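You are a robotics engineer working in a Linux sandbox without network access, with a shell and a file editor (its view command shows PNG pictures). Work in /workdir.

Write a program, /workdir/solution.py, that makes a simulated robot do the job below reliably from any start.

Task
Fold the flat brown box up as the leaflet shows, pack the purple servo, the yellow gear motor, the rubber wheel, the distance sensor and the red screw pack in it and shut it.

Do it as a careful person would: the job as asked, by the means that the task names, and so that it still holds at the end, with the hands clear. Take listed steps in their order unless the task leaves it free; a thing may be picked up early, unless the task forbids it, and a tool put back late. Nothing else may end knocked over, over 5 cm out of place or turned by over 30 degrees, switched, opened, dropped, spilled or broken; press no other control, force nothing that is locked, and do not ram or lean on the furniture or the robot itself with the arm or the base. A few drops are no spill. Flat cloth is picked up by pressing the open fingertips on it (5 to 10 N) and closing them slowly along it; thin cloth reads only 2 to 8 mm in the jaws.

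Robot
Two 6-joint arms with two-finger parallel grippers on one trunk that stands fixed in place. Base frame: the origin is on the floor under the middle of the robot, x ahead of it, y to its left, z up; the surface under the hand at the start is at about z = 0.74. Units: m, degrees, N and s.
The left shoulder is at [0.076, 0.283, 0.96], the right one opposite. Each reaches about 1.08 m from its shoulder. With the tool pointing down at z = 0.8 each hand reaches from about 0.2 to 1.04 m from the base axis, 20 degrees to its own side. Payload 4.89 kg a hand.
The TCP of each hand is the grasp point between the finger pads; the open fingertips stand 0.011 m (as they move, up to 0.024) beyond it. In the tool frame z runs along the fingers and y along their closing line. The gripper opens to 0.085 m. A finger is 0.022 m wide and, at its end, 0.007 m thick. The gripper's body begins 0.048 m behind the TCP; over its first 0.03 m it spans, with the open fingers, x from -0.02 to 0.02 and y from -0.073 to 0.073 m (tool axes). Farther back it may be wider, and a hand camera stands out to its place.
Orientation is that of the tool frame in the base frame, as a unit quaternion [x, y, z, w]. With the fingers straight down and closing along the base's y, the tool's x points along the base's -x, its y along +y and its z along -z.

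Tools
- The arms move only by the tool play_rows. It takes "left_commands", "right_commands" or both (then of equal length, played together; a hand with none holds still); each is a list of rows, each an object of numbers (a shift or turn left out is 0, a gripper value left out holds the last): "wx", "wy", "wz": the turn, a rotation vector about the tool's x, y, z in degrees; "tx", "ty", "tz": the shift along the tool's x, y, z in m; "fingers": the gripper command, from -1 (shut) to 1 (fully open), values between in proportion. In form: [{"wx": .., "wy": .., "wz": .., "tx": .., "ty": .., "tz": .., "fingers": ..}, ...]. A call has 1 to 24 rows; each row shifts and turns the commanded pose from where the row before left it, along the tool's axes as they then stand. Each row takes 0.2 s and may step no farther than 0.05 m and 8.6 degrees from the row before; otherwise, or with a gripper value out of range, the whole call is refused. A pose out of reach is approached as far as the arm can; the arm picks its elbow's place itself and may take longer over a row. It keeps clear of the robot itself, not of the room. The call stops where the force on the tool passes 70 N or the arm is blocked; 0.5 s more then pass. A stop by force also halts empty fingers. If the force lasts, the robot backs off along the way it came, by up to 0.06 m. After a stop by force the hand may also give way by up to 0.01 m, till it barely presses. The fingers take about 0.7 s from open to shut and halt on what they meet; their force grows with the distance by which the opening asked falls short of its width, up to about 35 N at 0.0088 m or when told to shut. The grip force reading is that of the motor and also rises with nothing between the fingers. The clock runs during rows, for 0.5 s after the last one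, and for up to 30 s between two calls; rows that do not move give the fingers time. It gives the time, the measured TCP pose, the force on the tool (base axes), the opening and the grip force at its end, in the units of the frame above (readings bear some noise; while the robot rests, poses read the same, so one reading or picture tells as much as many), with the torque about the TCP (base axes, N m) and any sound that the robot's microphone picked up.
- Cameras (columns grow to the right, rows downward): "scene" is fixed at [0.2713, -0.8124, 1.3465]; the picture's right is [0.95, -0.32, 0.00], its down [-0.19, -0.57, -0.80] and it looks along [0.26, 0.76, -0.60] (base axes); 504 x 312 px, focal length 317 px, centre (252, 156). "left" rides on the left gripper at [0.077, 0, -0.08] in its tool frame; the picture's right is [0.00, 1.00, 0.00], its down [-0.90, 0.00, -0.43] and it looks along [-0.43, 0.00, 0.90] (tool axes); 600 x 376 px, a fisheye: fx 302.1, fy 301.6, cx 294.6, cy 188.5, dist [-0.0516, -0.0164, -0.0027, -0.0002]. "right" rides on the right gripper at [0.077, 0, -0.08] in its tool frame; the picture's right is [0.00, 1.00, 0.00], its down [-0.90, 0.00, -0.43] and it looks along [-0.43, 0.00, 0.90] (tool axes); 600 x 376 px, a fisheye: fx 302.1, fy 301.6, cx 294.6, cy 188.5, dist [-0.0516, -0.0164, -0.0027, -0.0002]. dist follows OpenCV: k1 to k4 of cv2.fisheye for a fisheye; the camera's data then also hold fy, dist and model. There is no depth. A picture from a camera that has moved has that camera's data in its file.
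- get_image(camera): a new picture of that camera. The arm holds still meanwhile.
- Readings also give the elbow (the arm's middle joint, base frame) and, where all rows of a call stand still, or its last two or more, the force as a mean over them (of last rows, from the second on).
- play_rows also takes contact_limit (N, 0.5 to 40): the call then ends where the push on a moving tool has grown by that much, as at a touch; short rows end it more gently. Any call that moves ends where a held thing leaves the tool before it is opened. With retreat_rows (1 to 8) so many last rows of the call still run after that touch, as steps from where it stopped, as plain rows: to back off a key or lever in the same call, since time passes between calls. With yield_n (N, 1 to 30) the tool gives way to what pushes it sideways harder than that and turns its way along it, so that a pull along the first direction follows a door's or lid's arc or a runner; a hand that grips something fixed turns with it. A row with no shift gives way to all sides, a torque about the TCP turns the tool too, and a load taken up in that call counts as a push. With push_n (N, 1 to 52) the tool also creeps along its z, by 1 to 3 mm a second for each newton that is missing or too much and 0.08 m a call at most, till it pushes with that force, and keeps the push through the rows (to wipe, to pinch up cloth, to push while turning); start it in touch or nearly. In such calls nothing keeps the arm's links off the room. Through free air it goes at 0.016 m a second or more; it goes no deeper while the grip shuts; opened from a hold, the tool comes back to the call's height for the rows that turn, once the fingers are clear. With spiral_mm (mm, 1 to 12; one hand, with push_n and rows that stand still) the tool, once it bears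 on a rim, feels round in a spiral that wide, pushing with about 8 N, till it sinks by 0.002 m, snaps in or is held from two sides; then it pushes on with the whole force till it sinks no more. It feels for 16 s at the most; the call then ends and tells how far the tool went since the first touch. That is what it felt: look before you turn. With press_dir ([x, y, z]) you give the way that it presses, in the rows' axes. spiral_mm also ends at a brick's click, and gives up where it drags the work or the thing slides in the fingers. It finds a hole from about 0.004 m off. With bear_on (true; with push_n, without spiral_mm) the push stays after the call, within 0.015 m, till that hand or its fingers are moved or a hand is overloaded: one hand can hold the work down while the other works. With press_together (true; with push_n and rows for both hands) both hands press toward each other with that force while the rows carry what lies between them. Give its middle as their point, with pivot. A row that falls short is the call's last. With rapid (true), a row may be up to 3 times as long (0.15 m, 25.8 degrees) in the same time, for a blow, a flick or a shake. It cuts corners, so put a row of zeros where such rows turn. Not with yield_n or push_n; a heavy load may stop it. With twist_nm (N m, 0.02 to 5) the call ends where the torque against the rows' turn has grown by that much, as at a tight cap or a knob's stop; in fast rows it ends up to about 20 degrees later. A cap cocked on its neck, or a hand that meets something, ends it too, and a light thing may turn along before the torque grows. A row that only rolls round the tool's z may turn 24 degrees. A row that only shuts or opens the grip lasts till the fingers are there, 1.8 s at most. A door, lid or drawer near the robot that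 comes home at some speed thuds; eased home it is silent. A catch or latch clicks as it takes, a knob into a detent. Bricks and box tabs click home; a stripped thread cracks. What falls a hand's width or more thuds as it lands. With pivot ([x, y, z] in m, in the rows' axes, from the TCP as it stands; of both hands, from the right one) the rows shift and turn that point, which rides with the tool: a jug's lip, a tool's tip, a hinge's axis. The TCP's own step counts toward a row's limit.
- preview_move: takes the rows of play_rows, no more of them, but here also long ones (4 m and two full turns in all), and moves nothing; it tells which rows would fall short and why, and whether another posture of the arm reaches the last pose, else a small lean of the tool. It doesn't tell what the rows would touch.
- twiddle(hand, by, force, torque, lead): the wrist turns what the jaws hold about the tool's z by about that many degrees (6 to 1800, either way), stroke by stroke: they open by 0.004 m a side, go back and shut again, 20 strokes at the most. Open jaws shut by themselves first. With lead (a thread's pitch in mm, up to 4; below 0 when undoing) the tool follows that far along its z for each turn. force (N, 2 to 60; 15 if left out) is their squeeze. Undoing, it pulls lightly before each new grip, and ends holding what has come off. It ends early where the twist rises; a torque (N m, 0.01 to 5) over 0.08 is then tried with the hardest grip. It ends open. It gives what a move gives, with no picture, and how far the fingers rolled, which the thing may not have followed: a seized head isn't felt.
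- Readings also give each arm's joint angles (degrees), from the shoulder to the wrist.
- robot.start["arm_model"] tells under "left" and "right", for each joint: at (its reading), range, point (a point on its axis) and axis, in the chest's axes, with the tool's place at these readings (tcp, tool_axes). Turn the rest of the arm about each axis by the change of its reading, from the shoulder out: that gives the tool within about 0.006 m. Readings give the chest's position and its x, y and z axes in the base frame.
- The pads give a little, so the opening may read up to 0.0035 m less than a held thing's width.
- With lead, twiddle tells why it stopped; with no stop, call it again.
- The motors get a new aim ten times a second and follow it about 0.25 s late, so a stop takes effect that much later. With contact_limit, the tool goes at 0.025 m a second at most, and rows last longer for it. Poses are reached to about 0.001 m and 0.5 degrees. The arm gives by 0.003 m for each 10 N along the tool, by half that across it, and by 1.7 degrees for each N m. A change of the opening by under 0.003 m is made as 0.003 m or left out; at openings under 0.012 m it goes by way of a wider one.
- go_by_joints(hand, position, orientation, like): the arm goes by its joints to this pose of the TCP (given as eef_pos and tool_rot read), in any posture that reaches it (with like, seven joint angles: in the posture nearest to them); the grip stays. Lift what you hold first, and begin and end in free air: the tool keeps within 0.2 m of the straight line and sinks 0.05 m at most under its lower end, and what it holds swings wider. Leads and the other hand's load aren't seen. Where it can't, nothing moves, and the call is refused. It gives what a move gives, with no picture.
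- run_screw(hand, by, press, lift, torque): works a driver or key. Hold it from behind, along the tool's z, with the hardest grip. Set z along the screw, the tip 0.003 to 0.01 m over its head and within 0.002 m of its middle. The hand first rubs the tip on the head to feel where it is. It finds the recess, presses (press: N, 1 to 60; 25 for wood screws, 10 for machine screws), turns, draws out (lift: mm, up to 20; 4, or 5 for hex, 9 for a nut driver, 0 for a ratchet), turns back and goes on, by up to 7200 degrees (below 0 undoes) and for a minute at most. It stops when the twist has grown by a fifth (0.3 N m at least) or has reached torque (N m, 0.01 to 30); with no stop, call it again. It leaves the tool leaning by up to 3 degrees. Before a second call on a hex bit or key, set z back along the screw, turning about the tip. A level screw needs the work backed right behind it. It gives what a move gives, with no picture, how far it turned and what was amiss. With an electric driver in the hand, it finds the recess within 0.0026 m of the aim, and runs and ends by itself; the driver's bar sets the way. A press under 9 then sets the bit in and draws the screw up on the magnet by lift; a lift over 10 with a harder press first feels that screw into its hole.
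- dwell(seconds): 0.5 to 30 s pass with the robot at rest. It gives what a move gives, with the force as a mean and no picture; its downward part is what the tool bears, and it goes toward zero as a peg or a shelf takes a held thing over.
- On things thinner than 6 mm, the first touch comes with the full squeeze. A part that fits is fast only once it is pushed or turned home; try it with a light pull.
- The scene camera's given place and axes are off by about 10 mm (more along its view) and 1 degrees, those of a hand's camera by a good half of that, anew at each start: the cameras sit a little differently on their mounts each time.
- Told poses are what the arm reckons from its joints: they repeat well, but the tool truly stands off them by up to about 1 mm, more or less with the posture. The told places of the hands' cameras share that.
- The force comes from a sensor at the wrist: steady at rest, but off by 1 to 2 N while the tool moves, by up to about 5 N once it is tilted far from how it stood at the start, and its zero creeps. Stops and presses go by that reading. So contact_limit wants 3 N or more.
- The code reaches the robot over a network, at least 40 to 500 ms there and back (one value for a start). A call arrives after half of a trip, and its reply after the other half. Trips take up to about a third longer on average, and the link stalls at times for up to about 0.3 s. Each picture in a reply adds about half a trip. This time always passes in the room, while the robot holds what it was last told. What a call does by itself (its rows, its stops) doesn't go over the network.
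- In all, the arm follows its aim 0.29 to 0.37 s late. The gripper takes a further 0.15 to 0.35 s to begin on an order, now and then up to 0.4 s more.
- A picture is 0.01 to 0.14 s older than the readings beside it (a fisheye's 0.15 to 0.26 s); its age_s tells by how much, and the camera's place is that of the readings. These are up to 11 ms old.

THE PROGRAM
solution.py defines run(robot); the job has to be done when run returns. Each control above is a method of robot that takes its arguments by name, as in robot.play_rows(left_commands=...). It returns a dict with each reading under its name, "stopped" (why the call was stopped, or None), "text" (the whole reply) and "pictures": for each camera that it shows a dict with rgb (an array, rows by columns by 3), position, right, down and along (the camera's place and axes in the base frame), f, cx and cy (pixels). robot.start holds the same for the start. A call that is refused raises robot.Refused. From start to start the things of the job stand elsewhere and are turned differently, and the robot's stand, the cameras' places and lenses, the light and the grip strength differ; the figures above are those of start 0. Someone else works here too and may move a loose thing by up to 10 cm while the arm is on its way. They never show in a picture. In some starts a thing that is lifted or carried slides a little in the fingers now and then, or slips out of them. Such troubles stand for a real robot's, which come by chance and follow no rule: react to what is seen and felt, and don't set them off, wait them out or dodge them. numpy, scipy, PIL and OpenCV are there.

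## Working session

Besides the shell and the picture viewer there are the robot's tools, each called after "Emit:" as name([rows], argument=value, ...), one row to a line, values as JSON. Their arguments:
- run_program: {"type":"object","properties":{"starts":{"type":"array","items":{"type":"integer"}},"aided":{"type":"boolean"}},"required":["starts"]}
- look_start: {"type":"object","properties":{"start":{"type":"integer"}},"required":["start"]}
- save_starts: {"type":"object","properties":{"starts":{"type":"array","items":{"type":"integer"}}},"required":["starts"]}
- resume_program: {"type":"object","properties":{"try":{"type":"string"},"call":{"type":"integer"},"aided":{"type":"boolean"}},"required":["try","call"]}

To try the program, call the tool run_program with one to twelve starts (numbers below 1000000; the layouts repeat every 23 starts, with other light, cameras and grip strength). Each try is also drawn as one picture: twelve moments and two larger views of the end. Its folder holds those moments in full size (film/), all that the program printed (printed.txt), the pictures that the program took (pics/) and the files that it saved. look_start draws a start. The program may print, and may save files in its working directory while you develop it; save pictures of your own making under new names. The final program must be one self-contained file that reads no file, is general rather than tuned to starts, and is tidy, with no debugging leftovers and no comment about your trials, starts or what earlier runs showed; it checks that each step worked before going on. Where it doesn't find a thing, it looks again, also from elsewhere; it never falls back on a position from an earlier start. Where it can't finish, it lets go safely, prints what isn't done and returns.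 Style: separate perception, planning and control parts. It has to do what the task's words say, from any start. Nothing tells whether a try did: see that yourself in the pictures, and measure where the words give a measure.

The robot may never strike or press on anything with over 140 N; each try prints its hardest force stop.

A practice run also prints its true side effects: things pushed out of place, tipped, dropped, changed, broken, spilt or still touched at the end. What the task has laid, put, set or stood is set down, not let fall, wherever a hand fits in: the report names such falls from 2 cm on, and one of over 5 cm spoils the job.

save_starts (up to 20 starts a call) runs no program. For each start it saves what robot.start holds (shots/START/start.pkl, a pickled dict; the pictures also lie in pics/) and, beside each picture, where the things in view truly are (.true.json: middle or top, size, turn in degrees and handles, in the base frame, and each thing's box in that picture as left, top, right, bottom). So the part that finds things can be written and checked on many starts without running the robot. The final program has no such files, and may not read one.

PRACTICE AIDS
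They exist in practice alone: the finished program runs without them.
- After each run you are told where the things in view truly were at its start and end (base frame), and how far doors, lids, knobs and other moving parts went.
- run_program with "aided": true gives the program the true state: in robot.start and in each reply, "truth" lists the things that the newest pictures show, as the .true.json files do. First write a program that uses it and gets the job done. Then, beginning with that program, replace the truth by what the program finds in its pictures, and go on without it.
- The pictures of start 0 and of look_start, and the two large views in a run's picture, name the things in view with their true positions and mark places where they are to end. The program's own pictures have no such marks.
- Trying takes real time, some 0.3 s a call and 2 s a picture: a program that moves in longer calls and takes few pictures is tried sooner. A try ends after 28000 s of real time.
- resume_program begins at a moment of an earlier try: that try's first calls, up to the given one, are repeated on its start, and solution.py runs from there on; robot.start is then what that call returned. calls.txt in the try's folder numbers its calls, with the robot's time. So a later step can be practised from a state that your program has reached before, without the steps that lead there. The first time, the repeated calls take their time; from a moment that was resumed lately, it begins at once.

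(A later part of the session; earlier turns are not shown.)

```bash
cd /workdir/dev; cat src/s7_job.py
```

```text
# ------------------------------------------------------------------- the job

TRIES = 4
HOLD_FORCE = 45
SLIDE_FORCE = 10
LOCKED_WALL = 12.0  # most that the front wall measures across once its tabs are home


class Job:
    """The steps of the job, each tried again until it is seen to have worked."""

    def __init__(self, robot):
        chest = np.array(robot.start["chest position"]) * 1000
        arms = {hand: Arm(robot.start["arm_model"][hand], chest, side) for hand, side in zip(HANDS, (1, -1))}
        self.scene = Scene()
        self.hands = Hands(robot)
        self.eyes = Eyes(robot, arms, self.hands, self.scene)
        self.planner = Planner(arms, self.scene)

    # Moves that all steps share

    def go(self, targets, step=40.0):
        poses = {hand: self.hands.aim[hand] for hand in HANDS}
        gaps = {hand: self.hands.gap(hand) for hand in HANDS}
        loads = {hand: 28 * self.hands.holds(hand) for hand in HANDS}
        for hand, way in self.planner.arrange(poses, gaps, loads, targets):
            self.hands.travel(hand, way, step)

    def legs(self, stroke):
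        return [[self.scene.box.frame.pose(pose) for pose in leg] for leg in stroke.legs]

    def ready(self, strokes):
        """Brings each hand over its stroke, the others aside; tells whether the box is still where it was."""
        self.go({**PARK, **{hand: raised(self.legs(stroke)[0][0], TABLE + HOVER) for hand, stroke in strokes.items()}})
        for hand, stroke in strokes.items():
            if abs(self.hands.gap(hand) - stroke.gap) > 2:
                self.hands.set_gap(hand, stroke.gap)
        return self.eyes.watch_box() < 12

    def let_go(self):
        """Frees both hands from whatever they are doing, the working one before the one that holds."""
        for hand in sorted(HANDS, key=lambda hand: self.hands.force(hand)[2]):
            if self.hands.trail[hand] and 3 < self.hands.gap(hand) < 70:
                self.hands.set_gap(hand, self.hands.gap(hand) + 15)
            self.hands.back_out(hand)

    def persist(self, step):
        """Runs a step until it reports success, looking afresh after any trouble."""
        reason = "it did not hold"
        for attempt in range(TRIES):
            try:
                if step(attempt):
                    return
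            except Trouble as trouble:
                reason = str(trouble)
                self.let_go()
                self.look_round()
        raise Trouble(reason)

    # Finding things

    def look_from(self, poses):
        """Takes pictures from those of the poses that a hand can get to."""
        views = []
        for targets in poses:
            try:
                self.go({**PARK, **targets})
            except Trouble:
                continue
            views += self.eyes.views(targets)
        return views

    def overview(self):
        views = self.eyes.views(["scene"])
        for poses in overviews():
            views += self.look_from(poses)
            if self.eyes.find_all(views):
                break
        if self.scene.box is None:
            raise Trouble("the flat box is not to be seen")
        return views

    def survey(self):
        """Finds the things and calibrates the cameras on the blank, which must keep its place meanwhile."""
        for hand in HANDS:
            self.hands.travel(hand, [raised(self.hands.aim[hand], TABLE + 330)])
            self.hands.set_gap(hand, 0)
        for _ in range(TRIES):
            views = self.overview() + self.look_from(self.planner.close_views())
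            self.go(PARK)
            last = self.eyes.views(CAMERAS)
            if self.eyes.find_box(last) < 15:
                self.eyes.take_stock(views + last, self.scene.box)
                self.scene.mark_table()
                return
        raise Trouble("the box does not stay in place")

    def look_round(self):
        """Looks for the box and the parts anew, from high up and then from elsewhere."""
        views = self.eyes.views(["scene"])
        for poses in overviews():
            views += self.look_from(poses)
            self.eyes.find_box(views)
            if self.eyes.find_parts(views) == set(PARTS):
                break

    # Folding

    def plan(self, task, failed):
        """Brings the hands to a task, after dragging the box elsewhere if it is cramped where it is."""
        for _ in range(TRIES):
            cost, hand, stroke, aid = self.planner.pair(task, self.scene.box, failed)
            drag = self.planner.relocation(cost, lambda box: self.planner.pair(task, box, failed)[0])
            if drag:
                self.drag(*drag)
            elif hand is None:
                raise Trouble("the arms have no room for it")
            elif self.ready({hand: stroke, other(hand): aid}):
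                return hand, stroke, aid
        raise Trouble("the box does not stay in place")

    def drag(self, hand, stroke, shift):
        if self.ready({hand: stroke}):
            (entry,), way = self.legs(stroke)
            self.hands.descend(hand, entry)
            if self.hands.set_gap(hand, 0) < 1:
                raise Trouble("the wall is not in the jaws")
            self.hands.trace(hand, way, limit=15)
            self.scene.move_box(Box(self.scene.box.frame.moved(*shift), self.scene.box.angles))
            self.hands.set_gap(hand, stroke.gap)
            self.hands.rise(hand)
            self.eyes.watch_box()

    def fold(self, make_task):
        """One hand holds the card down while the other works. Retries fold farther, then in other ways."""
        failed = []

        def step(attempt):
            task = make_task(self.scene.box, 5 * attempt)
            hand, stroke, aid = self.plan(task, failed)
            failed.append((hand, stroke.legs[0][0].R))
            self.hands.descend(other(hand), self.legs(aid)[0][0])
            self.hands.bear_down(other(hand), HOLD_FORCE)
            self.eyes.expect({name: usual for name, (_, usual) in task.outcome.items()})
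            self.hands.descend(hand, self.legs(stroke)[0][0])
            {"pry": self.pry, "push": self.push, "lock": self.lock}[task.motion](hand, self.legs(stroke))
            self.hands.rise(hand)
            self.hands.rise(other(hand))
            if not attempt:
                failed.clear()
            return self.check(task, 3 * attempt)

        self.persist(step)

    def check(self, task, slack):
        """Tells whether the creases kept their angles; if not, they are read once more at the next look."""
        self.eyes.watch_box()
        seen = {name: self.scene.box.angles[name] for name in task.outcome}
        if all(seen[name] >= least - slack for name, (least, _) in task.outcome.items()):
            return True
        self.eyes.expect(seen)
        return False

    def push(self, hand, legs):
        for leg in legs[1:]:
            self.hands.trace(hand, leg, 10.0, None)

    def pry(self, hand, legs):
        """An edge that slips off the fingertip stays a little raised, so the next pass gets under it."""
        entry, arc = legs[:2]
        for _ in range(TRIES):
            self.hands.trace(hand, entry, limit=8)
            free = self.hands.force(hand)
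            self.hands.skim(hand)
            if not self.hands.shift(hand, (arc[0].p - self.hands.aim[hand].p) * (X + Y), 2.0, 40):
                raise Trouble("the fingertip digs into the table")
            if not self.hands.lever(hand, arc, free):
                return self.push(hand, legs[1:])
            self.hands.travel(hand, [raised(entry[-1], arc[-1].p[2])], 20.0)
        raise Trouble("the edge slips off the fingertip")

    def lock(self, hand, legs):
        for pose, (_, _, gap, _) in zip(legs[1], STRADDLE[1:]):
            self.hands.squeeze_along(hand, pose, gap)
        if self.hands.set_gap(hand, 0) > LOCKED_WALL:
            # The tabs drag on the floor; pulling outward adds to the force of the inner jaw.
            self.hands.shift(hand, 12 * self.scene.box.frame.R @ Y, 2.0, 30)
            self.hands.follow(hand, legs[1][-1:], 3.0, 30)
        across = self.hands.gap(hand)
        self.hands.set_gap(hand, 30)
        if not 6 < across < LOCKED_WALL:
            raise Trouble("the inner wall did not go home")

    def fold_sides(self):
        def task(name, box, more=0):
            return crease_task(name, box, 53.5, 42, 172 + more, (76, 82), (0, 25, -25, 55, -55))

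        def cost(name):
            return self.planner.pair(task(name, self.scene.box), self.scene.box)[0]

        for name in sorted(("far side", "near side"), key=cost):
            self.fold(functools.partial(task, name))

    def fold_ears(self, end, over, outcome):
        for name in (f"far {end} ear", f"near {end} ear"):
            self.fold(lambda box, more: ear_task(name, box, over + more, outcome))

    def turn_ears_in(self):
        self.fold_ears("front", 145, (55, 75))
        self.fold_ears("back", 110, (30, 52))

    def fold_front(self):
        self.fold(lambda box, _: curl_task(box))
        self.fold(lambda box, more: crease_task("front wall", box, 55, 41, 92 + more, (35, 48), clear=42))
        self.fold(lambda *_: lock_task())
        self.scene.box = self.scene.box.folded(dict.fromkeys(LOCKED, 90.0))

    def fold_back(self):
        """The back ears must stand square, or they block the back wall; the side walls can bear that only now."""
        self.fold_ears("back", 172, (82, 88))
        offsets = (0, 16, -16, 32, -32)
        for name in ("far wing", "near wing"):
            self.fold(lambda box, more: crease_task(name, box, 43.5, 33, 182 + more / 2, (85, 91), offsets))
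        self.fold(lambda box, more: crease_task("flap", box, 45.3, 34, 102 + more, (40, 51)))
        self.fold(lambda *_: lid_task())
        self.fold(lambda *_: back_wall_task())

    # Packing

    def slide(self, name, hand, stroke):
        frame = self.scene.parts[name]
        start, end = (frame.pose(leg[0]) for leg in stroke.legs)
        self.go({**PARK, hand: raised(start, TABLE + HOVER)})
        self.hands.set_gap(hand, 0)
        if self.eyes.watch_part(name, hand, frame) and frame.apart(self.scene.parts[name], 15) < 20:
            self.hands.descend(hand, raised(self.scene.parts[name].pose(stroke.legs[0][0]), TABLE + 55))
            self.hands.press(hand, SLIDE_FORCE, wait=20)
            self.hands.press(hand, SLIDE_FORCE, end.p - start.p, 5.0)
            self.hands.rise(hand)
            self.eyes.watch_part(name, hand, frame)

    def make_room(self, name):
        """Slides a part that no hand can take into the open, or else drags the box away from it."""
        frame = self.scene.parts[name]
        if slide := self.planner.retrieval(name):
            self.slide(name, *slide)
        elif not self.scene.is_packed(name) and (
                drag := self.planner.relocation(np.inf, lambda box: self.planner.transfer(name, frame, box)[0])):
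            self.drag(*drag)
        else:
            raise Trouble(f"no hand has room to take the {name}")

    def pick(self, name):
        """Takes a part; tells the hand, the grasp and where in the box the part is to go."""
        for _ in range(TRIES):
            if name not in self.scene.parts:
                raise Trouble(f"the {name} is not to be seen")
            frame = self.scene.parts[name]
            _, hand, grasp, slot = self.planner.transfer(name, frame, self.scene.box)
            if hand is None:
                self.make_room(name)
                continue
            self.go({**PARK, hand: raised(frame.pose(grasp.legs[0][0]), TABLE + HOVER)})
            self.hands.set_gap(hand, grasp.gap)
            if self.eyes.watch_part(name, hand, frame) and frame.apart(self.scene.parts[name], 15) < 9:
                self.hands.descend(hand, self.scene.parts[name].pose(grasp.legs[0][0]))
                self.hands.set_gap(hand, 0)
                if not self.hands.holds(hand):
                    raise Trouble(f"the {name} is not in the jaws")
                del self.scene.parts[name]
                return hand, grasp, slot
        raise Trouble(f"the {name} does not stay in place")

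    def lower(self, hand, target):
        """Brings a part down till it bears, and lets go of it unless that is too high for the lid."""
        self.hands.travel(hand, [raised(target, TABLE + CARRY)])
        if self.hands.follow(hand, [raised(target, target.p[2] + 5)], 4.0, 6):
            self.hands.shift(hand, -6.5 * Z, 1.2, 5)
        if self.hands.pose(hand).p[2] > target.p[2] + 28:
            self.hands.rise(hand, CARRY)
            raise Trouble("something is in the way")
        self.hands.set_gap(hand, self.hands.gap(hand) + 9)
        self.hands.rise(hand)

    def carry(self, hand, target):
        self.go({hand: raised(target, TABLE + CARRY)}, 25.0)
        if not self.hands.holds(hand):
            raise Trouble("the part slipped out of the jaws")

    def place(self, name, hand, grasp, slot):
        """Sets a part into the box; if that cannot be done, it goes back to where it was taken."""
        def target():
            return self.scene.box.frame.moved(*slot).pose(grasp.legs[0][0])

        source = self.hands.aim[hand]
        try:
            self.hands.rise(hand, CARRY)
            for _ in range(TRIES):
                self.carry(hand, target())
                if self.eyes.watch_box() < 12:
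                    break
            self.lower(hand, target())
        except Trouble:
            if self.hands.holds(hand):
                self.carry(hand, source)
                self.lower(hand, source)
            raise
        if not self.eyes.watch_part(name, hand, self.scene.box.frame):
            self.look_round()

    def pack(self, name):
        """A part that slips and falls into the box is taken up and set down again, if the jaws find room."""
        def step(_):
            self.place(name, *self.pick(name))
            return self.scene.is_packed(name)

        try:
            self.persist(step)
        except Trouble:
            if not self.scene.is_packed(name):
                raise

    # Shutting

    def shut(self):
        task, failed = shut_task(), []

        def step(_):
            hand, stroke, aid = self.plan(task, failed)
            failed.append((hand, stroke.legs[0][0].R))
            for mover, legs in ((other(hand), self.legs(aid)), (hand, self.legs(stroke))):
                self.hands.descend(mover, legs[0][0])
                self.hands.trace(mover, legs[1], limit=25)
            self.hands.trace(other(hand), self.legs(aid)[2])
            self.scene.box = self.scene.box.folded({"back wall": 90.0, "lid": 59.0})
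            self.eyes.watch_box()
            self.eyes.expect({"back wall": 90, "lid": 90})
            self.hands.trace(hand, self.legs(stroke)[1][-1:])
            for tuck, lower in zip(self.legs(aid)[3:], self.legs(stroke)[2:]):
                self.hands.trace(other(hand), tuck, 5.0, 25)
                self.hands.trace(hand, lower, 3.0, 25)
            self.hands.shift(hand, 15 * Z, 4.0)
            for mover in HANDS:
                self.hands.rise(mover, 2 * HOVER)
            self.scene.box = self.scene.box.folded({"flap": 90.0})
            return self.check(task, 0)

        self.persist(step)
        self.seat_lid()

    def seat_lid(self):
        """Only friction holds the lid, which may have come up a little at its front."""
        cost, hand, stroke = self.planner.single(presses(), self.scene.box.frame, [])
        if cost < np.inf and self.ready({hand: stroke}):
            self.hands.follow(hand, [raised(self.legs(stroke)[0][0], TABLE + 75)], 20.0)
            self.hands.follow(hand, self.legs(stroke)[0], 3.0, 8)
            self.hands.rise(hand)

    def run(self):
        steps = [("find the things", self.survey), ("fold the sides", self.fold_sides),
                 ("turn the ears in", self.turn_ears_in), ("lock the front wall", self.fold_front),
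                 ("fold the wings, the flap and the back wall", self.fold_back),
                 *((f"pack the {name}", functools.partial(self.pack, name)) for name in PARTS),
                 ("shut the lid", self.shut)]
        for done, (_, step) in enumerate(steps):
            try:
                step()
            except Trouble as trouble:
                print(f"Not done, as {trouble}: " + "; ".join(label for label, _ in steps[done:]))
                break
        else:
            print("The box is folded, packed and shut.")
        try:
            self.let_go()
            self.go(PARK)
        except Trouble as trouble:
            print(f"The hands are not parked, as {trouble}.")


def run(robot):
    Job(robot).run()
```

```bash
cd /workdir/dev; cat src/s6_control.py src/s5_planner.py
```

```text
# ------------------------------------------------------------------- control

GIVE = 0.42         # how far a fingertip lags behind its aim, for each newton against it


def tip_pose(reading, hand):
    R = Rotation.from_quat(reading[hand + "_tool_rot"]).as_matrix()
    return Pose(np.array(reading[hand + "_eef_pos"]) * 1000 + TIP * R[:, 2], R)


def rows_between(start, end, step):
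    a, b = (pose.p - TIP * pose.R[:, 2] for pose in (start, end))
    twist = Rotation.from_matrix(start.R.T @ end.R).as_rotvec()
    count = math.ceil(max(length(b - a) / step, math.degrees(length(twist)) / 8.0) - 0.02)
    rows, R = [], start.R
    for _ in range(count):
        values = [*(R.T @ (b - a) / count / 1000), *np.degrees(twist / count)]
        rows.append({key: float(v) for key, v in zip(("tx", "ty", "tz", "wx", "wy", "wz"), values)})
        R = R @ cv2.Rodrigues(twist / count)[0]
    return rows


def jaw_command(gap):
    return float(np.clip(2 * gap / MAX_GAP - 1, -1, 1))


class Hands:
    """Moves the hands by rows. It keeps each hand's aim, and its trail since it was last in free air."""

    def __init__(self, robot):
        self.robot = robot
        self.reading = robot.start
        self.aim = {hand: self.pose(hand) for hand in HANDS}
        self.trail = {hand: [] for hand in HANDS}

    def pose(self, hand):
        return tip_pose(self.reading, hand)

    def force(self, hand):
        return np.array(self.reading[hand + "_force"])

    def gap(self, hand):
        return max(self.reading[hand + "_finger_gap"] * 1000, 0.0)

    def holds(self, hand):
        return self.gap(hand) > 8 and self.reading[hand + "_grasp_force"] > 8

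    def reckon_aim(self, hand):
        """Takes the aim from where the hand is and what it pushes against."""
        self.aim[hand] = Pose(self.pose(hand).p - GIVE * self.force(hand), self.pose(hand).R)

    def play(self, hand, rows, **options):
        """Tells whether all rows ran."""
        for first in range(0, len(rows), 24):
            try:
                self.reading = self.robot.play_rows(**{hand + "_commands": rows[first:first + 24]}, **options)
            except self.robot.Refused as refusal:
                raise Trouble(f"the {hand} arm refused a move: {refusal}") from None
            if self.reading["stopped"]:
                return False
        return True

    def follow(self, hand, poses, step, limit=None, gap=None):
        """Passes through the poses, by at most a step in each row; tells whether it got to the last."""
        rows = [row for a, b in itertools.pairwise([self.aim[hand], *poses]) for row in rows_between(a, b, step)]
        if gap is not None and abs(gap - self.gap(hand)) > 2:
            rows += [{} for _ in range(3 - len(rows))]
            for row, opening in zip(rows, np.linspace(self.gap(hand), gap, len(rows) + 1)[1:]):
                row["fingers"] = jaw_command(opening)
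        done = not rows or self.play(hand, rows + [{}], **({"contact_limit": limit} if limit else {}))
        self.aim[hand] = poses[-1] if done and poses else self.pose(hand)
        return done

    def travel(self, hand, poses, step=40.0):
        """Moves through free air."""
        done = self.follow(hand, poses, step)
        self.aim[hand], self.trail[hand] = self.pose(hand), []
        if not done or length(self.aim[hand].p - poses[-1].p) > 8:
            raise Trouble(f"the {hand} hand did not arrive")

    def trace(self, hand, poses, step=8.0, limit=35):
        """Moves in touch with the work."""
        self.trail[hand] += [self.aim[hand], *poses]
        if not self.follow(hand, poses, step, limit) or length(self.pose(hand).p - poses[-1].p) > 20:
            raise Trouble(f"the {hand} hand is blocked")

    def squeeze_along(self, hand, pose, gap):
        """Moves while the jaws close. Card that gives way between them ends a call, so it goes on after that."""
        self.trail[hand] += [self.aim[hand], pose]
        for _ in range(4):
            self.follow(hand, [pose], 6.0, 40, gap)
            if length(self.pose(hand).p - pose.p) < 6:
                return
            self.reckon_aim(hand)
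        raise Trouble(f"the {hand} hand is blocked")

    def descend(self, hand, pose):
        """Comes down to a pose, feeling its way over the last part."""
        above = raised(pose, max(pose.p[2] + 12, TABLE + 62))
        self.trail[hand] += [self.aim[hand], above]
        if not self.follow(hand, [above], 30.0):
            raise Trouble(f"the {hand} hand is blocked")
        self.trace(hand, [pose], limit=8)

    def shift(self, hand, by, step, limit=None):
        return self.follow(hand, [Pose(self.aim[hand].p + by, self.aim[hand].R)], step, limit)

    def rise(self, hand, height=HOVER):
        """Lifts the hand off its work."""
        if self.force(hand)[2] > 12:
            self.shift(hand, 25 * Z, 12.0)
            self.aim[hand] = self.pose(hand)
        self.travel(hand, [raised(self.aim[hand], TABLE + height)], 25.0)

    def back_out(self, hand):
        """Goes back along the trail, from its first pose that is near the hand."""
        if self.trail[hand]:
            apart = length(stacked(self.trail[hand]).p - self.pose(hand).p)
            here = np.argmax(apart < apart.min() + 5)
            self.reckon_aim(hand)
            self.follow(hand, self.trail[hand][:here][::-1], 12.0, 40)
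            self.aim[hand] = self.pose(hand)
        self.rise(hand)

    def set_gap(self, hand, gap):
        """Opens or shuts the jaws; tells the opening that they come to."""
        self.play(hand, [{"fingers": jaw_command(gap)}])
        return self.gap(hand)

    def press(self, hand, force, by=0 * Z, step=3.0, wait=2):
        """Presses straight down, shifts sideways under that push, and keeps it up."""
        p, R = self.pose(hand)
        rows = rows_between(Pose(p, R), Pose(p + by * (X + Y), R), step) + [{}] * wait
        self.play(hand, rows, push_n=force, press_dir=(R.T @ -Z).tolist(), bear_on=True)
        self.aim[hand] = self.pose(hand)

    def bear_down(self, hand, force):
        """Holds the card down while the other hand works."""
        before = self.force(hand)
        self.press(hand, force, wait=10)
        # The arm bends sideways as it presses; unrelieved, that would drag the card along.
        self.press(hand, force, GIVE * (self.force(hand) - before))
        if self.force(hand)[2] < 0.6 * force:
            raise Trouble(f"the {hand} hand finds nothing to hold down")

    def skim(self, hand, bearing=3.5):
        """Feels for the table and bears on it lightly."""
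        before = self.force(hand)[2]
        self.shift(hand, (TABLE - 1.5 - self.aim[hand].p[2]) * Z, 0.5)
        excess = self.force(hand)[2] - before - bearing
        if abs(excess) > 1.2:
            self.shift(hand, 0.35 * excess * Z, 0.5)

    def lever(self, hand, arc, free):
        """Carries an edge along an arc, pressed against it; tells from the force in free air whether it slipped off."""
        inward = unit((arc[-1].p - arc[0].p) * (X + Y))
        preload = (free - self.force(hand)) @ inward
        missing = np.clip(PRELOAD - GIVE * preload, -3, 4)
        self.trace(hand, [Pose(p + missing * inward, R) for p, R in [self.aim[hand], *arc[1:]]], 20.0, None)
        return preload > 4 and (free - self.force(hand)) @ inward < 2.5


# ------------------------------------------- planning: choices and free ways

COMFORT = 25.0      # clearance beyond which more is of no use
PARK = {"left": Pose(np.array([400.0, 480.0, TABLE + 330]), attitude(180)),
        "right": Pose(np.array([400.0, -560.0, TABLE + 330]), attitude(180))}
EASY = 2.5          # the cost of a task that is not worth improving on
# Shifts of the box (a, b, turn) that are tried where it is cramped.
SHIFTS = list(itertools.product((-50, -25, 0, 25, 50, 80), (-40, 0, 40, 80, 120, 160), (-30, -20, -10, 0, 10, 20)))


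def strain(room):
    return np.where(room < 0, np.inf, 8 * np.maximum(1 - room / COMFORT, 0) ** 2)


def stacked(poses):
    return Pose(np.array([pose.p for pose in poses]), np.array([pose.R for pose in poses]))


def samples(stroke):
    """A few poses that stand for a stroke, with two on the way down to it and one above its end."""
    poses = [pose for leg in stroke.legs for pose in leg]
    kept = sorted({*np.linspace(0, len(poses) - 1, min(len(poses), 9)).round().astype(int),
                   *np.cumsum([len(leg) for leg in stroke.legs]) - 1})
    return stacked([raised(poses[0], HOVER), raised(poses[0], HOVER / 2), *(poses[k] for k in kept),
                    raised(poses[-1], HOVER)])


class Planner:
    """Chooses the strokes that leave the arms most room, and finds the ways between them."""

    def __init__(self, arms, scene):
        self.arms = arms
        self.scene = scene

    def room(self, hand, poses, gap, walls, touching):
        """The arm's spheres and their least clearance at each pose; touching fingers are left out."""
        centres, room = self.arms[hand].body(*poses, gap)
        near = centres[..., -len(HAND_SPHERES):, :]
        table = np.where(FINGERS, 1e3, centres[..., 2] - TABLE - RADIUS).min(-1)
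        card = (distance_to(walls, near) - HAND_SPHERES[:, 3] + 1e3 * touching * FINGERS[-len(HAND_SPHERES):]).min(-1)
        leaflet = (distance_to(self.scene.obstacles, centres) - RADIUS).min(-1) - 6
        return centres, np.minimum.reduce([room, 3 * table, 3 * card, leaflet])

    def rate(self, hand, strokes, frame, walls, touching=False, taking=None):
        """The cost of each stroke for a hand, and the arm's spheres along it."""
        p, R = stacked([samples(stroke) for stroke in strokes])
        poses = Pose(frame.point(p), frame.R @ R)
        centres, room = self.room(hand, poses, strokes[0].gap, walls, touching)
        room[self.arms[hand].overruns(*poses)] = -1
        near = centres[..., -len(HAND_SPHERES):, :]
        parts = (distance_to(self.scene.part_blocks([taking]), near) - HAND_SPHERES[:, 3]).min((-1, -2))
        crowding = 10 * np.maximum(1 - parts / 8, 0) ** 2
        return np.array([stroke.cost for stroke in strokes]) + strain(room.min(-1)) + crowding, centres

    def rate_alone(self, hand, *arguments):
        """The cost of each stroke for a hand while the other is parked."""
        costs, bodies = self.rate(hand, *arguments)
        parked = self.arms[other(hand)].body(*stacked([PARK[other(hand)]]), MAX_GAP)[0]
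        return costs + strain(room_between(np.concatenate(bodies), parked).reshape(len(costs), -1).min(1))

    def single(self, strokes, *arguments):
        """The cost of the best of some strokes that need one hand only, the hand and the stroke."""
        costs = np.array([self.rate_alone(hand, strokes, *arguments) for hand in HANDS])
        hand, k = np.unravel_index(costs.argmin(), costs.shape)
        return costs[hand, k], HANDS[hand], strokes[k]

    def judders(self, hand, strokes, frame):
        """Which strokes slide the fingertip on the table away from a nearby shoulder, where it digs in."""
        start = frame.point([stroke.legs[0][-1].p for stroke in strokes])
        slide = frame.point([stroke.legs[1][0].p for stroke in strokes]) - start
        centre, _, out, _ = self.arms[hand].wrist_axes(start, -Z)
        near = length((centre - self.arms[hand].base)[:, :2]) < 385
        return (start[:, 2] < TABLE + 6) & near & (dot(unit(slide), out) > cos(70))

    @staticmethod
    def distrust(hand, strokes, failed):
        """What each stroke costs more because the hand has failed before, most of all in the same attitude."""
        attitudes = np.array([stroke.legs[0][0].R for stroke in strokes])
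        return sum(4 + 2 * np.isclose(attitudes, R, atol=0.1).all((1, 2)) for tried, R in failed if tried == hand)

    def pair(self, task, box, failed=()):
        """The cost of the best way to do a task, the working hand, its stroke and the other hand's aid."""
        swept = [block for angles in task.sweep for block in box.folded(angles).blocks(task.touched)]
        untouched = [name for name in PANELS if name not in task.touched]
        spots = np.array([aid.legs[0][0].p for aid in task.aids])
        best = (np.inf, None, None, None)
        for hand in HANDS:
            costs, bodies = self.rate(hand, task.strokes, box.frame, box.blocks(untouched), touching=True)
            costs += self.distrust(hand, task.strokes, failed) + 10 * self.judders(hand, task.strokes, box.frame)
            if costs.min() >= best[0]:
                continue
            aid_costs, aid_bodies = self.rate(other(hand), task.aids, box.frame, box.blocks(), not task.sweep)
            aid_costs += strain(3 * (distance_to(swept, aid_bodies[:, 2]) - RADIUS).min(-1))
            for k in np.argsort(costs)[:16]:
                total = costs[k] + aid_costs
                if task.across is not None:
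                    offset = np.abs((spots - task.strokes[k].legs[0][0].p) @ task.across)
                    total += np.where(offset > 40, np.inf, offset / 60)
                hopeful = np.argsort(total)[:np.sum(total < best[0])]
                for some in np.array_split(hopeful, len(hopeful) // 100 + 1):
                    if some.size and total[some[0]] < best[0]:
                        total[some] += strain(self.apart(bodies[k], aid_bodies[some]))
                        j = some[np.argmin(total[some])]
                        if total[j] < best[0]:
                            best = (total[j], hand, task.strokes[k], task.aids[j])
        return best

    @staticmethod
    def apart(worker, aids):
        """The clearance between a stroke and each aid: while the aid goes down, and while the stroke runs."""
        waiting = room_between(worker[:1], np.concatenate(aids)).reshape(len(aids), -1)
        working = room_between(worker, np.concatenate(aids[:, 2:-1])).min(0).reshape(len(aids), -1)
        return np.minimum(waiting.min(1), working.min(1))

    def nearness(self, box):
        """How near the box comes to the parts outside it and to the leaflet, up to what is safe."""
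        outline = np.concatenate([box.points(name, rim(name)) for name in PANELS])
        loose = self.scene.part_blocks(list(filter(self.scene.is_packed, PARTS)))
        return np.minimum([distance_to(blocks, outline).min() for blocks in (loose, self.scene.obstacles)], (30, 20))

    def shifts(self):
        """Safe shifts of the box to places round its present and its first one, with their costs, cheapest first."""
        box, home = self.scene.box, self.scene.home
        ends = [start.moved(*shift) for start in [box.frame] + [home] * int(home.apart(box.frame, 100) > 30)
                for shift in SHIFTS]
        feet = [(a, b, 0) for a in (-70, 70) for b in (80, -80)] + [(a, -270, 0) for a in (-50, 50)]
        shifts = [(*box.frame.local(end.origin)[:2], wrap(end.angle - box.frame.angle))
                  for end in ends if self.scene.on_table(end.point(feet))]
        least = self.nearness(box) - 1
        for size, shift in sorted((2 + math.hypot(*shift[:2]) / 50 + abs(shift[2]) / 10, shift) for shift in shifts):
            stages = (Box(box.frame.moved(*(s * np.array(shift))), box.angles) for s in (1, 0.75, 0.5, 0.25))
            if all((self.nearness(stage) >= least).all() for stage in stages):
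                yield size, shift

    def relocation(self, cost, cost_at):
        """The hand, stroke and shift that drag the box to where a step costs less, if that is worth it."""
        box, best = self.scene.box, None
        walls = [name for name in ("front wall", "far side", "near side") if box.angles[name] > 65]
        for size, shift in self.shifts() if walls and cost > EASY + 2 else []:
            if size + EASY >= cost:
                break
            there = size + max(cost_at(Box(box.frame.moved(*shift), box.angles)), EASY)
            if there < cost:
                strokes = [stroke for wall in walls for stroke in drags(wall, box.angles[wall], shift)]
                dragging, hand, stroke = self.single(strokes, box.frame, box.blocks(family("lid")))
                if there + dragging < cost:
                    cost, best = there + dragging, (hand, stroke, shift)
        return best

    def close_views(self):
        """For each hand, low poses round the blank that turn its camera different ways."""
        views = []
        for hand, camera in itertools.product(HANDS, (90, 180, 270)):
            strokes = [Stroke(abs(b - middle) / 50 + abs(a) / 30 + abs(turned) / 15,
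                              [[Pose(np.array([a, b, 170.0]), attitude(camera + turned))]], 0.0)
                       for middle in [-80 - 90 * sin(camera)] for a in (-40, 0, 40, 80)
                       for b in range(-250, 101, 50) for turned in (0, 30, -30)]
            costs = self.rate_alone(hand, strokes, self.scene.box.frame, [])
            if costs.min() < np.inf:
                views.append({hand: self.scene.box.frame.pose(strokes[np.argmin(costs)].legs[0][0])})
        return views

    def transfer(self, name, frame, box):
        """The cost of the best way to pack a part, the hand, its grasp, and the part's place in the box frame."""
        strokes, (a, b, angle) = grasps(name), PARTS[name].slot
        walls, best = box.blocks(), (np.inf, None, None, None)
        for hand in HANDS:
            taking = self.rate_alone(hand, strokes, frame, walls, False, name)
            for flip in range(0, 360, min(PARTS[name].period, 180)):
                fitting = [abs((turn(Z, flip) @ stroke.legs[0][0].R[:, 1]) @ Y) > 0.99 for stroke in strokes]
                narrow = [stroke._replace(gap=PARTS[name].width + 8) for stroke in strokes]
                placing = self.rate_alone(hand, narrow, box.frame.moved(a, b, angle + flip, CARD), walls, True, name)
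                total = np.where(fitting, taking + placing, np.inf)
                if total.min() < best[0]:
                    best = (total.min(), hand, strokes[np.argmin(total)], (a, b, angle + flip, CARD))
        return best

    def retrieval(self, name):
        """The hand and the stroke that slide a part away from all other things, to where it can be taken."""
        frame, box, cost, best = self.scene.parts[name], self.scene.box, np.inf, None
        things = box.blocks() + self.scene.part_blocks([name]) + self.scene.obstacles
        body = slab(*(np.linspace(-size / 2, size / 2, 9) for size in PARTS[name].size[:2]), [10])
        for distance, angle in itertools.product((25, 50, 90), range(0, 360, 30)):
            shift = distance * heading(angle)
            there = frame.moved(*shift)
            room = distance_to(things, frame.point(body + np.linspace(0 * shift, shift, 6)[:, None])).min(1)
            if np.all((np.diff(room) > 0) | (room[1:] > 6)) and self.scene.on_table([there.origin]):
                total, hand, stroke = self.single(slides(name, shift), frame, box.blocks(), False, name)
                if total < cost:
                    total += self.transfer(name, there, box)[0] + 50 / room[-1]
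                if total < cost:
                    cost, best = total, (hand, stroke)
        return best

    def route(self, hand, start, end, gap, load, partner):
        """The lowest roomy way over to a pose, and its least clearance; a load reaches so far from the fingertips."""
        walls = self.scene.box.blocks() if self.scene.box else []
        ways = []
        for height in (0, 190, 260, 340):
            first, last = raised(start, TABLE + height), raised(end, TABLE + height)
            across = self.arms[hand].between(first, last)
            upright = [Pose(p, low.R) for low, high in ((start, first), (end, last))
                       for p in np.linspace(low.p, high.p, 5)]
            poses = stacked(upright + across)
            centres, room = self.room(hand, poses, gap, walls, False)
            room = np.minimum.reduce([room, room_between(centres, partner)[:, 0], distance_to(walls, poses.p) - load])
            ways.append((round(room.min() - min(room[0] - 3, 0)), [first, *across, end]))
            if ways[-1][0] >= COMFORT / 2:
                break
        return max(ways, key=lambda way: way[0])

    def arrange(self, poses, gaps, loads, targets):
        """Moves, hand by hand, to the targets; a hand that is in the other's way goes aside first."""
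        orders = []
        for count, first in itertools.product(range(3), HANDS):
            aside = [(hand, PARK[hand]) for hand in (other(first), first)[:count]]
            now, moves, least = dict(poses), [], np.inf
            for hand, target in aside + [(hand, targets[hand]) for hand in (first, other(first)) if hand in targets]:
                partner = self.arms[other(hand)].body(*stacked([now[other(hand)]]), gaps[other(hand)])[0]
                room, way = self.route(hand, now[hand], target, gaps[hand], loads[hand], partner)
                now[hand], least = target, min(least, room)
                moves.append((hand, way))
            if least >= COMFORT / 2:
                return moves
            orders.append((least, moves))
        least, moves = max(orders, key=lambda order: order[0])
        if least < 0:
            raise Trouble("the arms find no free way")
        return moves
```

```bash
cd /workdir/runs/089_start372; ls film; sed -n 490,545p calls.txt | cut -c1-200; ls pics | grep png | tail -50 | tr '\n' ' '
```

```text
00_0s.png
01_105s.png
02_207s.png
03_388s.png
04_501s.png
05_616s.png
06_705s.png
07_847s.png
08_985s.png
09_998s.png
10_1089s.png
11_1200s.png
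490 952.7 s play_rows
491 954.9 s play_rows
492 956.6 s play_rows
493 961.8 s play_rows
494 961.9 s get_image
495 962.0 s get_image
496 962.1 s get_image
497 963.6 s play_rows
498 969.5 s play_rows
499 971.1 s play_rows
500 972.2 s play_rows
501 974.2 s play_rows
502 974.3 s get_image
503 979.3 s play_rows
504 982.0 s play_rows
505 983.4 s play_rows
506 984.9 s play_rows
507 985.0 s get_image
508 985.1 s get_image
509 985.2 s get_image
510 987.3 s play_rows
511 988.6 s play_rows
512 988.7 s get_image
513 988.8 s get_image
514 989.0 s get_image
515 990.9 s play_rows
516 992.3 s play_rows
517 992.4 s get_image
518 992.5 s get_image
519 992.6 s get_image
520 995.4 s play_rows
521 997.5 s play_rows
522 997.6 s get_image
523 997.7 s get_image
524 997.9 s get_image
525 998.3 s get_image
526 1003.7 s play_rows
527 1006.4 s play_rows
528 1006.5 s get_image
529 1006.7 s get_image
530 1008.7 s play_rows
531 1010.6 s play_rows
532 1010.7 s get_image
533 1010.9 s get_image
534 1019.2 s play_rows
535 1022.8 s play_rows
536 1022.9 s get_image
537 1023.0 s get_image
538 1023.1 s get_image
539 1025.0 s play_rows
540 1026.6 s play_rows
541 1028.5 s play_rows
542 1030.1 s play_rows
543 1032.2 s play_rows
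544 1039.9 s play_rows
545 1044.8 s play_rows
514_left.png 515_right.png 521_right.png 525_left.png 531_scene.png 532_left.png 533_right.png 539_left.png 544_scene.png 545_left.png 546_right.png 549_scene.png 550_left.png 551_right.png 554_scene.png 555_left.png 556_right.png 559_scene.png 560_left.png 561_right.png 562_scene.png 565_left.png 566_right.png 569_left.png 570_right.png 573_scene.png 574_left.png 575_right.png 584_scene.png 585_left.png 586_right.png 597_scene.png 598_left.png 599_right.png 602_scene.png 603_left.png 604_right.png 612_scene.png 615_left.png 616_right.png 619_left.png 620_right.png 623_scene.png 624_left.png 625_right.png 634_scene.png 637_left.png 638_right.png 641_left.png 642_right.png 
```

```bash
cd /workdir/dev; cat src/s4_strokes.py; cat m_all.py; cat mk2.sh; cat st.py
```

```text
# ----------------------------------------------------- planning: the strokes

HOVER = 130.0       # fingertip height between strokes
CARRY = 100.0       # fingertip height with a part in the jaws; it may slide and hang lower
PRELOAD = 6.5       # how far inside an edge the fingertip aims to lift it
OPENING = 60.0      # the jaws' opening before they take a part
BITE = 5.0          # fingertip height when it takes a part

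# A stroke is one way to do something: legs of poses in the box frame, and a cost.
Stroke = namedtuple("Stroke", "cost legs gap")
# A task offers strokes for one hand, to be made with some kind of motion, and aids for the other. The stroke
# touches some panels and sweeps them through some angles. The aid must lie within a few centimetres of it along
# "across". The outcome gives the least and the usual angle that each crease keeps.
Task = namedtuple("Task", "motion strokes aids touched sweep across outcome")

FLOOR_SPOTS = list(itertools.product((-50, -25, 0, 25, 50), (-50, -25, 0, 30, 55)))
LID_SPOTS = list(itertools.product((-50, -25, 0, 25, 50), (-170, -200, -230, -260)))

# The outer pad's edge (b, z), the opening and the lean, as the jaws roll the inner wall over into its slots.
STRADDLE = [(150, 36, 85, 55), (125, 30, 85, 55), (105, 38, 85, 55), (88.5, 40, 85, 55), (88.5, 40, 58, 50),
            (88.5, 40, 53, 37), (88.5, 40, 48, 24), (88.5, 36, 44, 14), (88.5, 28, 44, 5), (88.5, 11, 44, 0),
            (88.5, 11, 26, 0), (88.5, 11, 13, 0)]
# The creases that the locked front wall holds square.
LOCKED = [name for name in PANELS if name.endswith(("side", "front ear")) or name in family("front wall")]


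def variants(legs, face, side, offsets, swings=(0, 20, -20), gap=0.0):
    """The same stroke elsewhere along the crease, with the hand turned about or swung in its leading face."""
    corner = NAIL if face is X else PAD
    strokes = []
    for (rank, offset), swing, flip in itertools.product(enumerate(offsets), swings, (0, 180)):
        twist = turn(face, swing) @ turn(Z, flip)
        moved = [[Pose(p + offset * side - corner * abs(sin(swing)) * R[:, 2], R @ twist) for p, R in leg]
                 for leg in legs]
        strokes.append(Stroke(0.3 * rank + abs(swing) / 20 + flip / 900, moved, gap))
    return strokes


def holds(spots):
    """Ways to pin the card to the table with the shut fingers."""
    stances = [(0.5, attitude(camera)) for camera in range(0, 360, 90)]
    stances += [(abs(lean - 22) / 20 + flip / 600, attitude(toward + flip, lean, toward))
                for lean in (15, 25, 35) for toward in range(0, 360, 45) for flip in (0, 180)]
    return [Stroke(cost + math.hypot(a, 0) / 500, [[Pose(np.array([a, b, 14.0]), R)]], 0.0)
            for a, b in spots for cost, R in stances]


def edge_lift(name, reach, rise, clear):
    """Legs that set the fingertip down beside a panel's free edge and lift that edge, pressed against it."""
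    panel = PANELS[name]
    root, out, R = np.array([*panel.hinge, 0.0]), heading(panel.out), attitude(panel.out)
    entry = [Pose(root + (reach + PAD + 7 + clear) * out + 7 * Z, R), Pose(root + (reach + PAD + 7) * out + 2.5 * Z, R)]
    arc = []
    for t in np.linspace(0, rise, 6):
        radius = reach - np.interp(t, (25, 50), (PRELOAD, PRELOAD / 2))
        height = radius * sin(t) - 2.5 * (t > 0)
        arc.append(Pose(root + (PAD + radius * cos(t) + CARD / 2 * sin(t)) * out + height * Z, R))
    return entry, arc


def crease_task(name, box, reach, lever, over, outcome, offsets=(0, 25, -25), clear=0.0):
    """Lifts a panel and folds it past its place, as the card springs back; only a low edge has to be pried up."""
    panel = PANELS[name]
    root, out, R = np.array([*panel.hinge, 0.0]), heading(panel.out), attitude(panel.out)
    entry, arc = edge_lift(name, reach, 50, clear)

    def on_face(t):
        return root + (PAD + lever * cos(t) + CARD / 2 * sin(t)) * out + (lever * sin(t) + CARD / 2 * (1 - cos(t))) * Z

    heights = np.linspace(arc[-1].p[2], on_face(90)[2], 6)[1:-1]
    fold = [root + (PAD + (reach - CARD) * cos(t) + CARD / 2 * sin(t)) * out + z * Z
            for t, z in zip((58, 66, 74, 82), heights)]
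    fold += [on_face(t) for t in np.linspace(90, over, 8)]
    back = [on_face(t) + 2 * Z for t in np.linspace(over, 90, 5)]
    back.append(on_face(90) + (10 + max(reach * cos(outcome[0]), clear)) * out + 5 * Z)
    fold, back = ([Pose(p, R) for p in path] for path in (fold, back))
    low, side = box.angles[name] < 18, heading(panel.out + 90)
    legs = [entry, arc, fold, back] if low else [entry[:1], arc[1:], fold, back]
    return Task("pry" if low else "push", variants(legs, X, side, offsets),
                holds(LID_SPOTS if panel.parent == "lid" else FLOOR_SPOTS), family(name),
                [{name: t} for t in (90, (90 + over) / 2, over)], side, {name: outcome})


def ear_task(name, box, over, outcome):
    """Sweeps an ear round its crease; the fingertip pushes low, so as not to bend the side wall back."""
    sa, sb = np.sign(PANELS[name].hinge)
    root = np.array([sa * (86.5 + 18 * cos(box.angles[PANELS[name].parent])), sb * 83.3, 19.0])
    away = azimuth((-0.6 * sa, 0.8 * sb))
    paths = [[root + np.interp(t, (-60, 30), (58, 42)) * np.array([-sa * sin(t - 21.6), sb * cos(t - 21.6), 0])
              for t in turns] for turns in (np.linspace(box.angles[name] - 25, over, 18),
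                                            np.linspace(over, outcome[1] - 3, 8))]
    strokes, corner = [], box.blocks([name, PANELS[name].parent])
    for (lean, aside), camera in itertools.product(((18, 0), (18, 30), (18, -30), (8, 0), (18, 60), (18, -60)),
                                                   range(0, 360, 45)):
        R = attitude(away + camera, lean, away + aside)
        sweep, back = ([Pose(p + 6 * R[:, 2], R) for p in path] for path in paths)
        cost = (18 - lean * cos(aside)) / 10 * (1 + abs(sin(camera))) + abs(sin(camera)) / 2
        room = (distance_to(corner, hand_body(*box.frame.pose(sweep[0]), 0)) - HAND_SPHERES[:, 3]).min()
        strokes.append(Stroke(cost if room > 4 else np.inf, [sweep[:1], sweep[1:], back[1:]], 0.0))
    return Task("push", strokes, holds(FLOOR_SPOTS), [name], [{name: 90}, {name: over}], None, {name: outcome})


def curl_task(box):
    """Lifts the far end of the front panels a little and pushes it back, so that they buckle at the wall's top.

    A finger that leans over the edge does so even where the wall has risen already. Where the edge alone has
    risen, the wall's top is kinked and gives way at once; the edge then swings round it on a lower arc.
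    """
    lean = 25 if box.angles["front wall"] > 20 else 0
    kinked = not lean and box.points("inner wall", rim("inner wall"))[:, 2].max() > TABLE + 13

    def path(*points):
        R = attitude(90, lean, 270)
        return [Pose(np.array([0, b + PAD * cos(lean), z + PAD * sin(lean)]), R) for b, z in points]

    if kinked:
        legs = [path((204, 6)), path((192, 6), (188, 18), (182, 29), (174, 39), (162, 46), (150, 50), (140, 52))]
    else:
        legs = [*edge_lift("front wall", 109.5, 30, 0), path((178, 47), (162, 51), (150, 54), (140, 54))]
    legs[-1] += path((129, 50), (109, 44), (93, 41))
    return Task("push" if kinked else "pry", variants([*legs, path((159, 40), (184, 60))], X, X, (0, 12, -12)),
                holds(FLOOR_SPOTS), family("front wall"), [{"front wall": 30, "wall top": 130}], X,
                {"front wall": (-5, 7), "wall top": (45, 69)})


def lock_task():
    """Takes the front wall and the inner wall between the jaws and closes them on each other."""
    poses = []
    for b, z, gap, lean in STRADDLE:
        R = attitude(180, lean, 90)
        poses.append(Pose(np.array([0, b, z]) + gap / 2 * np.array([0, -cos(lean), sin(lean)])
                          + shortening(gap) * R[:, 2], R))
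    return Task("lock", variants([poses[:1], poses[1:]], Y, X, (0,), (0, 15, -15), STRADDLE[0][2]), holds(FLOOR_SPOTS),
                family("front wall") + [name for name in PANELS if "front ear" in name],
                [{"front wall": 90, "wall top": t} for t in (60, 90, 135)], X,
                {**dict.fromkeys(LOCKED, (0, 90)), "front wall": (80, 90)})


def behind_lid(wall, lid, radius, lean):
    """The back of the fingers against the outside of the lid, or of the back wall where the radius is negative."""
    slope = wall + lid
    normal = np.array([0, sin(slope), cos(slope)])
    crease = np.array([0, -86.5 - 53.2 * cos(wall), CARD / 2 + 53.2 * sin(wall)])
    touch = crease + radius * np.array([0, -cos(slope), sin(slope)]) - CARD / 2 * normal
    front, up = np.array([0, cos(lean), sin(lean)]), np.array([0, -sin(lean), cos(lean)])
    corner = max((NAIL * front, KNUCKLE * front + 6.5 * up, -NAIL * front), key=lambda v: v @ normal)
    return Pose(touch - corner, attitude(180, lean, 270))


def over_crease(lean, height):
    """The back of the fingers rolling over the top edge of the upright back wall."""
    front, up = np.array([0, cos(lean), sin(lean)]), np.array([0, -sin(lean), cos(lean)])
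    return Pose(np.array([0, -89.9, 54.7]) - KNUCKLE * front - height * up, attitude(180, lean, 270))


def from_behind(points, lean):
    return [Pose(np.array([0, b, z], float), attitude(180, lean, 270)) for b, z in points]


def lid_task():
    """Raises the lid by its flap, so that it stays ajar for a finger."""
    arc = [(-144.7 - 181 * cos(t), 181 * sin(t) - 3) for t in np.linspace(6.5, 70, 9)]
    legs = [from_behind(points, 42) for points in ([(-365, 17)], arc, arc[-2:-5:-1] + [(-350, 110)])]
    return Task("push", variants(legs, Y, X, (0, 25, -25)), holds(FLOOR_SPOTS), family("back wall"),
                [{"back wall": 25, "lid": 60}], None, {"lid": (9, 16)})


def back_wall_task():
    """Scoops the lid up, slides down to its root and pushes the back wall upright."""
    scoop = from_behind([(-292, 25)] + [(-139.7 - 154 * cos(t), 154 * sin(t)) for t in np.linspace(12, 45, 5)], 50)
    slide = [behind_lid(*state, 50) for state in ((8, 50, 145), (8, 63, 140), (8, 63, 60), (10, 62, 20))]
    push = [behind_lid(wall, lid, 8, 45) for wall, lid in ((15, 58), (28, 52), (42, 46), (58, 42), (74, 39), (90, 37))]
    legs = [from_behind([(-350, 25)], 50), scoop + slide + push, push[-2:1:-1] + from_behind([(-235, 45)], 45)]
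    return Task("push", variants(legs, Y, X, (0, 25, -25)), holds(FLOOR_SPOTS), family("back wall"),
                [{"back wall": 90, "lid": 40}], None, {"back wall": (28, 40), "lid": (15, 33)})


def shut_task():
    """One hand brings the back wall and the lid over; the other stops the box, then tucks the flap in."""
    wall = [behind_lid(angle, 0, -13, lean) for angle, lean in ((28, 50), (45, 42), (60, 35), (75, 25), (88, 10))]
    roll = [over_crease(*state) for state in ((0, 20), (-10, 20), (-20, 20), (-30, 20), (-34, 10), (-36, 0))]
    lid = [behind_lid(80, 75, radius, lean) for radius, lean in ((25, -25), (45, -5), (65, 10))]
    lower = [[behind_lid(90, angle, 59, 10)] for angle in (72, 84, 93)]
    legs = [from_behind([(-235, 30)], 50), from_behind([(-160, 16)], 50) + wall + roll + lid, *lower]

    def in_front(points, lean):
        return [Pose(np.array([0, b, z], float), attitude(90, lean, 90)) for b, z in points]

    aids = [in_front([(120, 45)], 45), in_front([(97, 36)], 45),
            in_front([(140, 40), (150, 84)], 45) + in_front([(135, 84)], 8),
            in_front([(102.5, 81.5), (97.5, 73.5), (91, 66.5), (82, 62)], 8), in_front([(80, 64)], 30),
            in_front([(110, 75), (150, 100)], 30)]
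    return Task("push", variants(legs, Y, X, (0, 20, -20)), variants(aids, X, X, (0, 20, -20)), list(PANELS), [], X,
                {"back wall": (84, 90), "lid": (86, 90)})


def drags(wall, angle, shift):
    """Ways to pinch a standing wall and take the box along by a shift (a, b, turn)."""
    panel = PANELS[wall]
    out = heading(panel.out)
    overhang = 28 * cos(angle) / sin(angle) - CARD * (wall == "front wall")
    pinch = Pose(np.array([*panel.hinge, 28.0]) + overhang * out, attitude(panel.out + 90, 90 - angle, panel.out))
    strokes = variants([[pinch]], Y, heading(panel.out + 90), (0,), gap=40.0)
    steps = [(s * np.array([*shift[:2], 0]), turn(Z, s * shift[2])) for s in np.linspace(0, 1, 7)[1:]]
    return [Stroke(cost, [[entry], [Pose(by + R @ entry.p, R @ entry.R) for by, R in steps]], gap)
            for cost, ((entry,),), gap in strokes]


def overviews():
    """Sets of high poses from which the hand cameras see the table; the later ones are for a second look."""
    def high(x, y, camera):
        return Pose(np.array([x, y, TABLE + 330.0]), attitude(camera))

    return [[{"left": high(420, 200, 180), "right": high(420, -400, 180)},
             {"left": high(560, 120, 170), "right": high(560, -260, 190)}],
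            [{"left": high(700, 250, 150), "right": high(720, -250, 180)},
             {"left": high(450, 300, 90), "right": high(620, -450, 230)}],
            [{"left": high(480, 100, 0), "right": high(480, -450, 290)}]]


def grasps(name):
    """Ways to take a part across its width, in the part's own frame."""
    part = PARTS[name]
    return [stroke for angle in range(0, 180, part.period) for stroke in
            variants([[Pose(np.array([part.grip, 0, BITE - shortening(part.width)]), attitude(angle))]], Y, X, (0,),
                     (0, 15, -15, 30, -30, 40, -40), OPENING)]


def slides(name, shift):
    """Ways to set the shut fingers' edge on a part and draw it along the table, in the part's own frame."""
    top, strokes = np.array([PARTS[name].grip, 0, PARTS[name].size[2]]), []
    for lean, toward, flip in itertools.product((10, 30, 45), range(0, 360, 30), (0, 180)):
        p, R = top - PAD * (cos(lean) * heading(toward) - sin(lean) * Z), attitude(toward + flip, lean, toward)
        strokes.append(Stroke(lean / 20, [[Pose(p, R)], [Pose(p + shift, R)]], 0.0))
    return strokes


def presses():
    """Ways to press the front of the lid down level with the walls."""
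    return [stroke for camera in (90, 180) for stroke in
            variants([[Pose(np.array([0, 50, 56.0]), attitude(camera))]], X, X, (0,))]


def run(robot): traced(robot, lambda job, R: job.run())
# usage: mk2.sh main.py   (dev build with recorder)
cd /workdir/dev; touch src/s3_perception.py; cat src/s1*.py src/s2*.py src/s3*.py src/s4*.py src/s5*.py src/s6*.py src/s7*.py model0.py stub.py trace.py $2 $1 > ../solution.py; python3 -m py_compile ../solution.py
import sys, pickle, numpy as np
# usage: st.py RUN CALL  -> state.py
np.set_printoptions(threshold=10**6, precision=8)
S = pickle.load(open(f'/workdir/runs/{sys.argv[1]}/states.pkl', 'rb')); n = max(k for k in S if k <= int(sys.argv[2])); print('state', n, sorted(S))
open('state.py', 'w').write('from numpy import array, float32\nSTATE = ' + repr(S[n]) + '\n')
```

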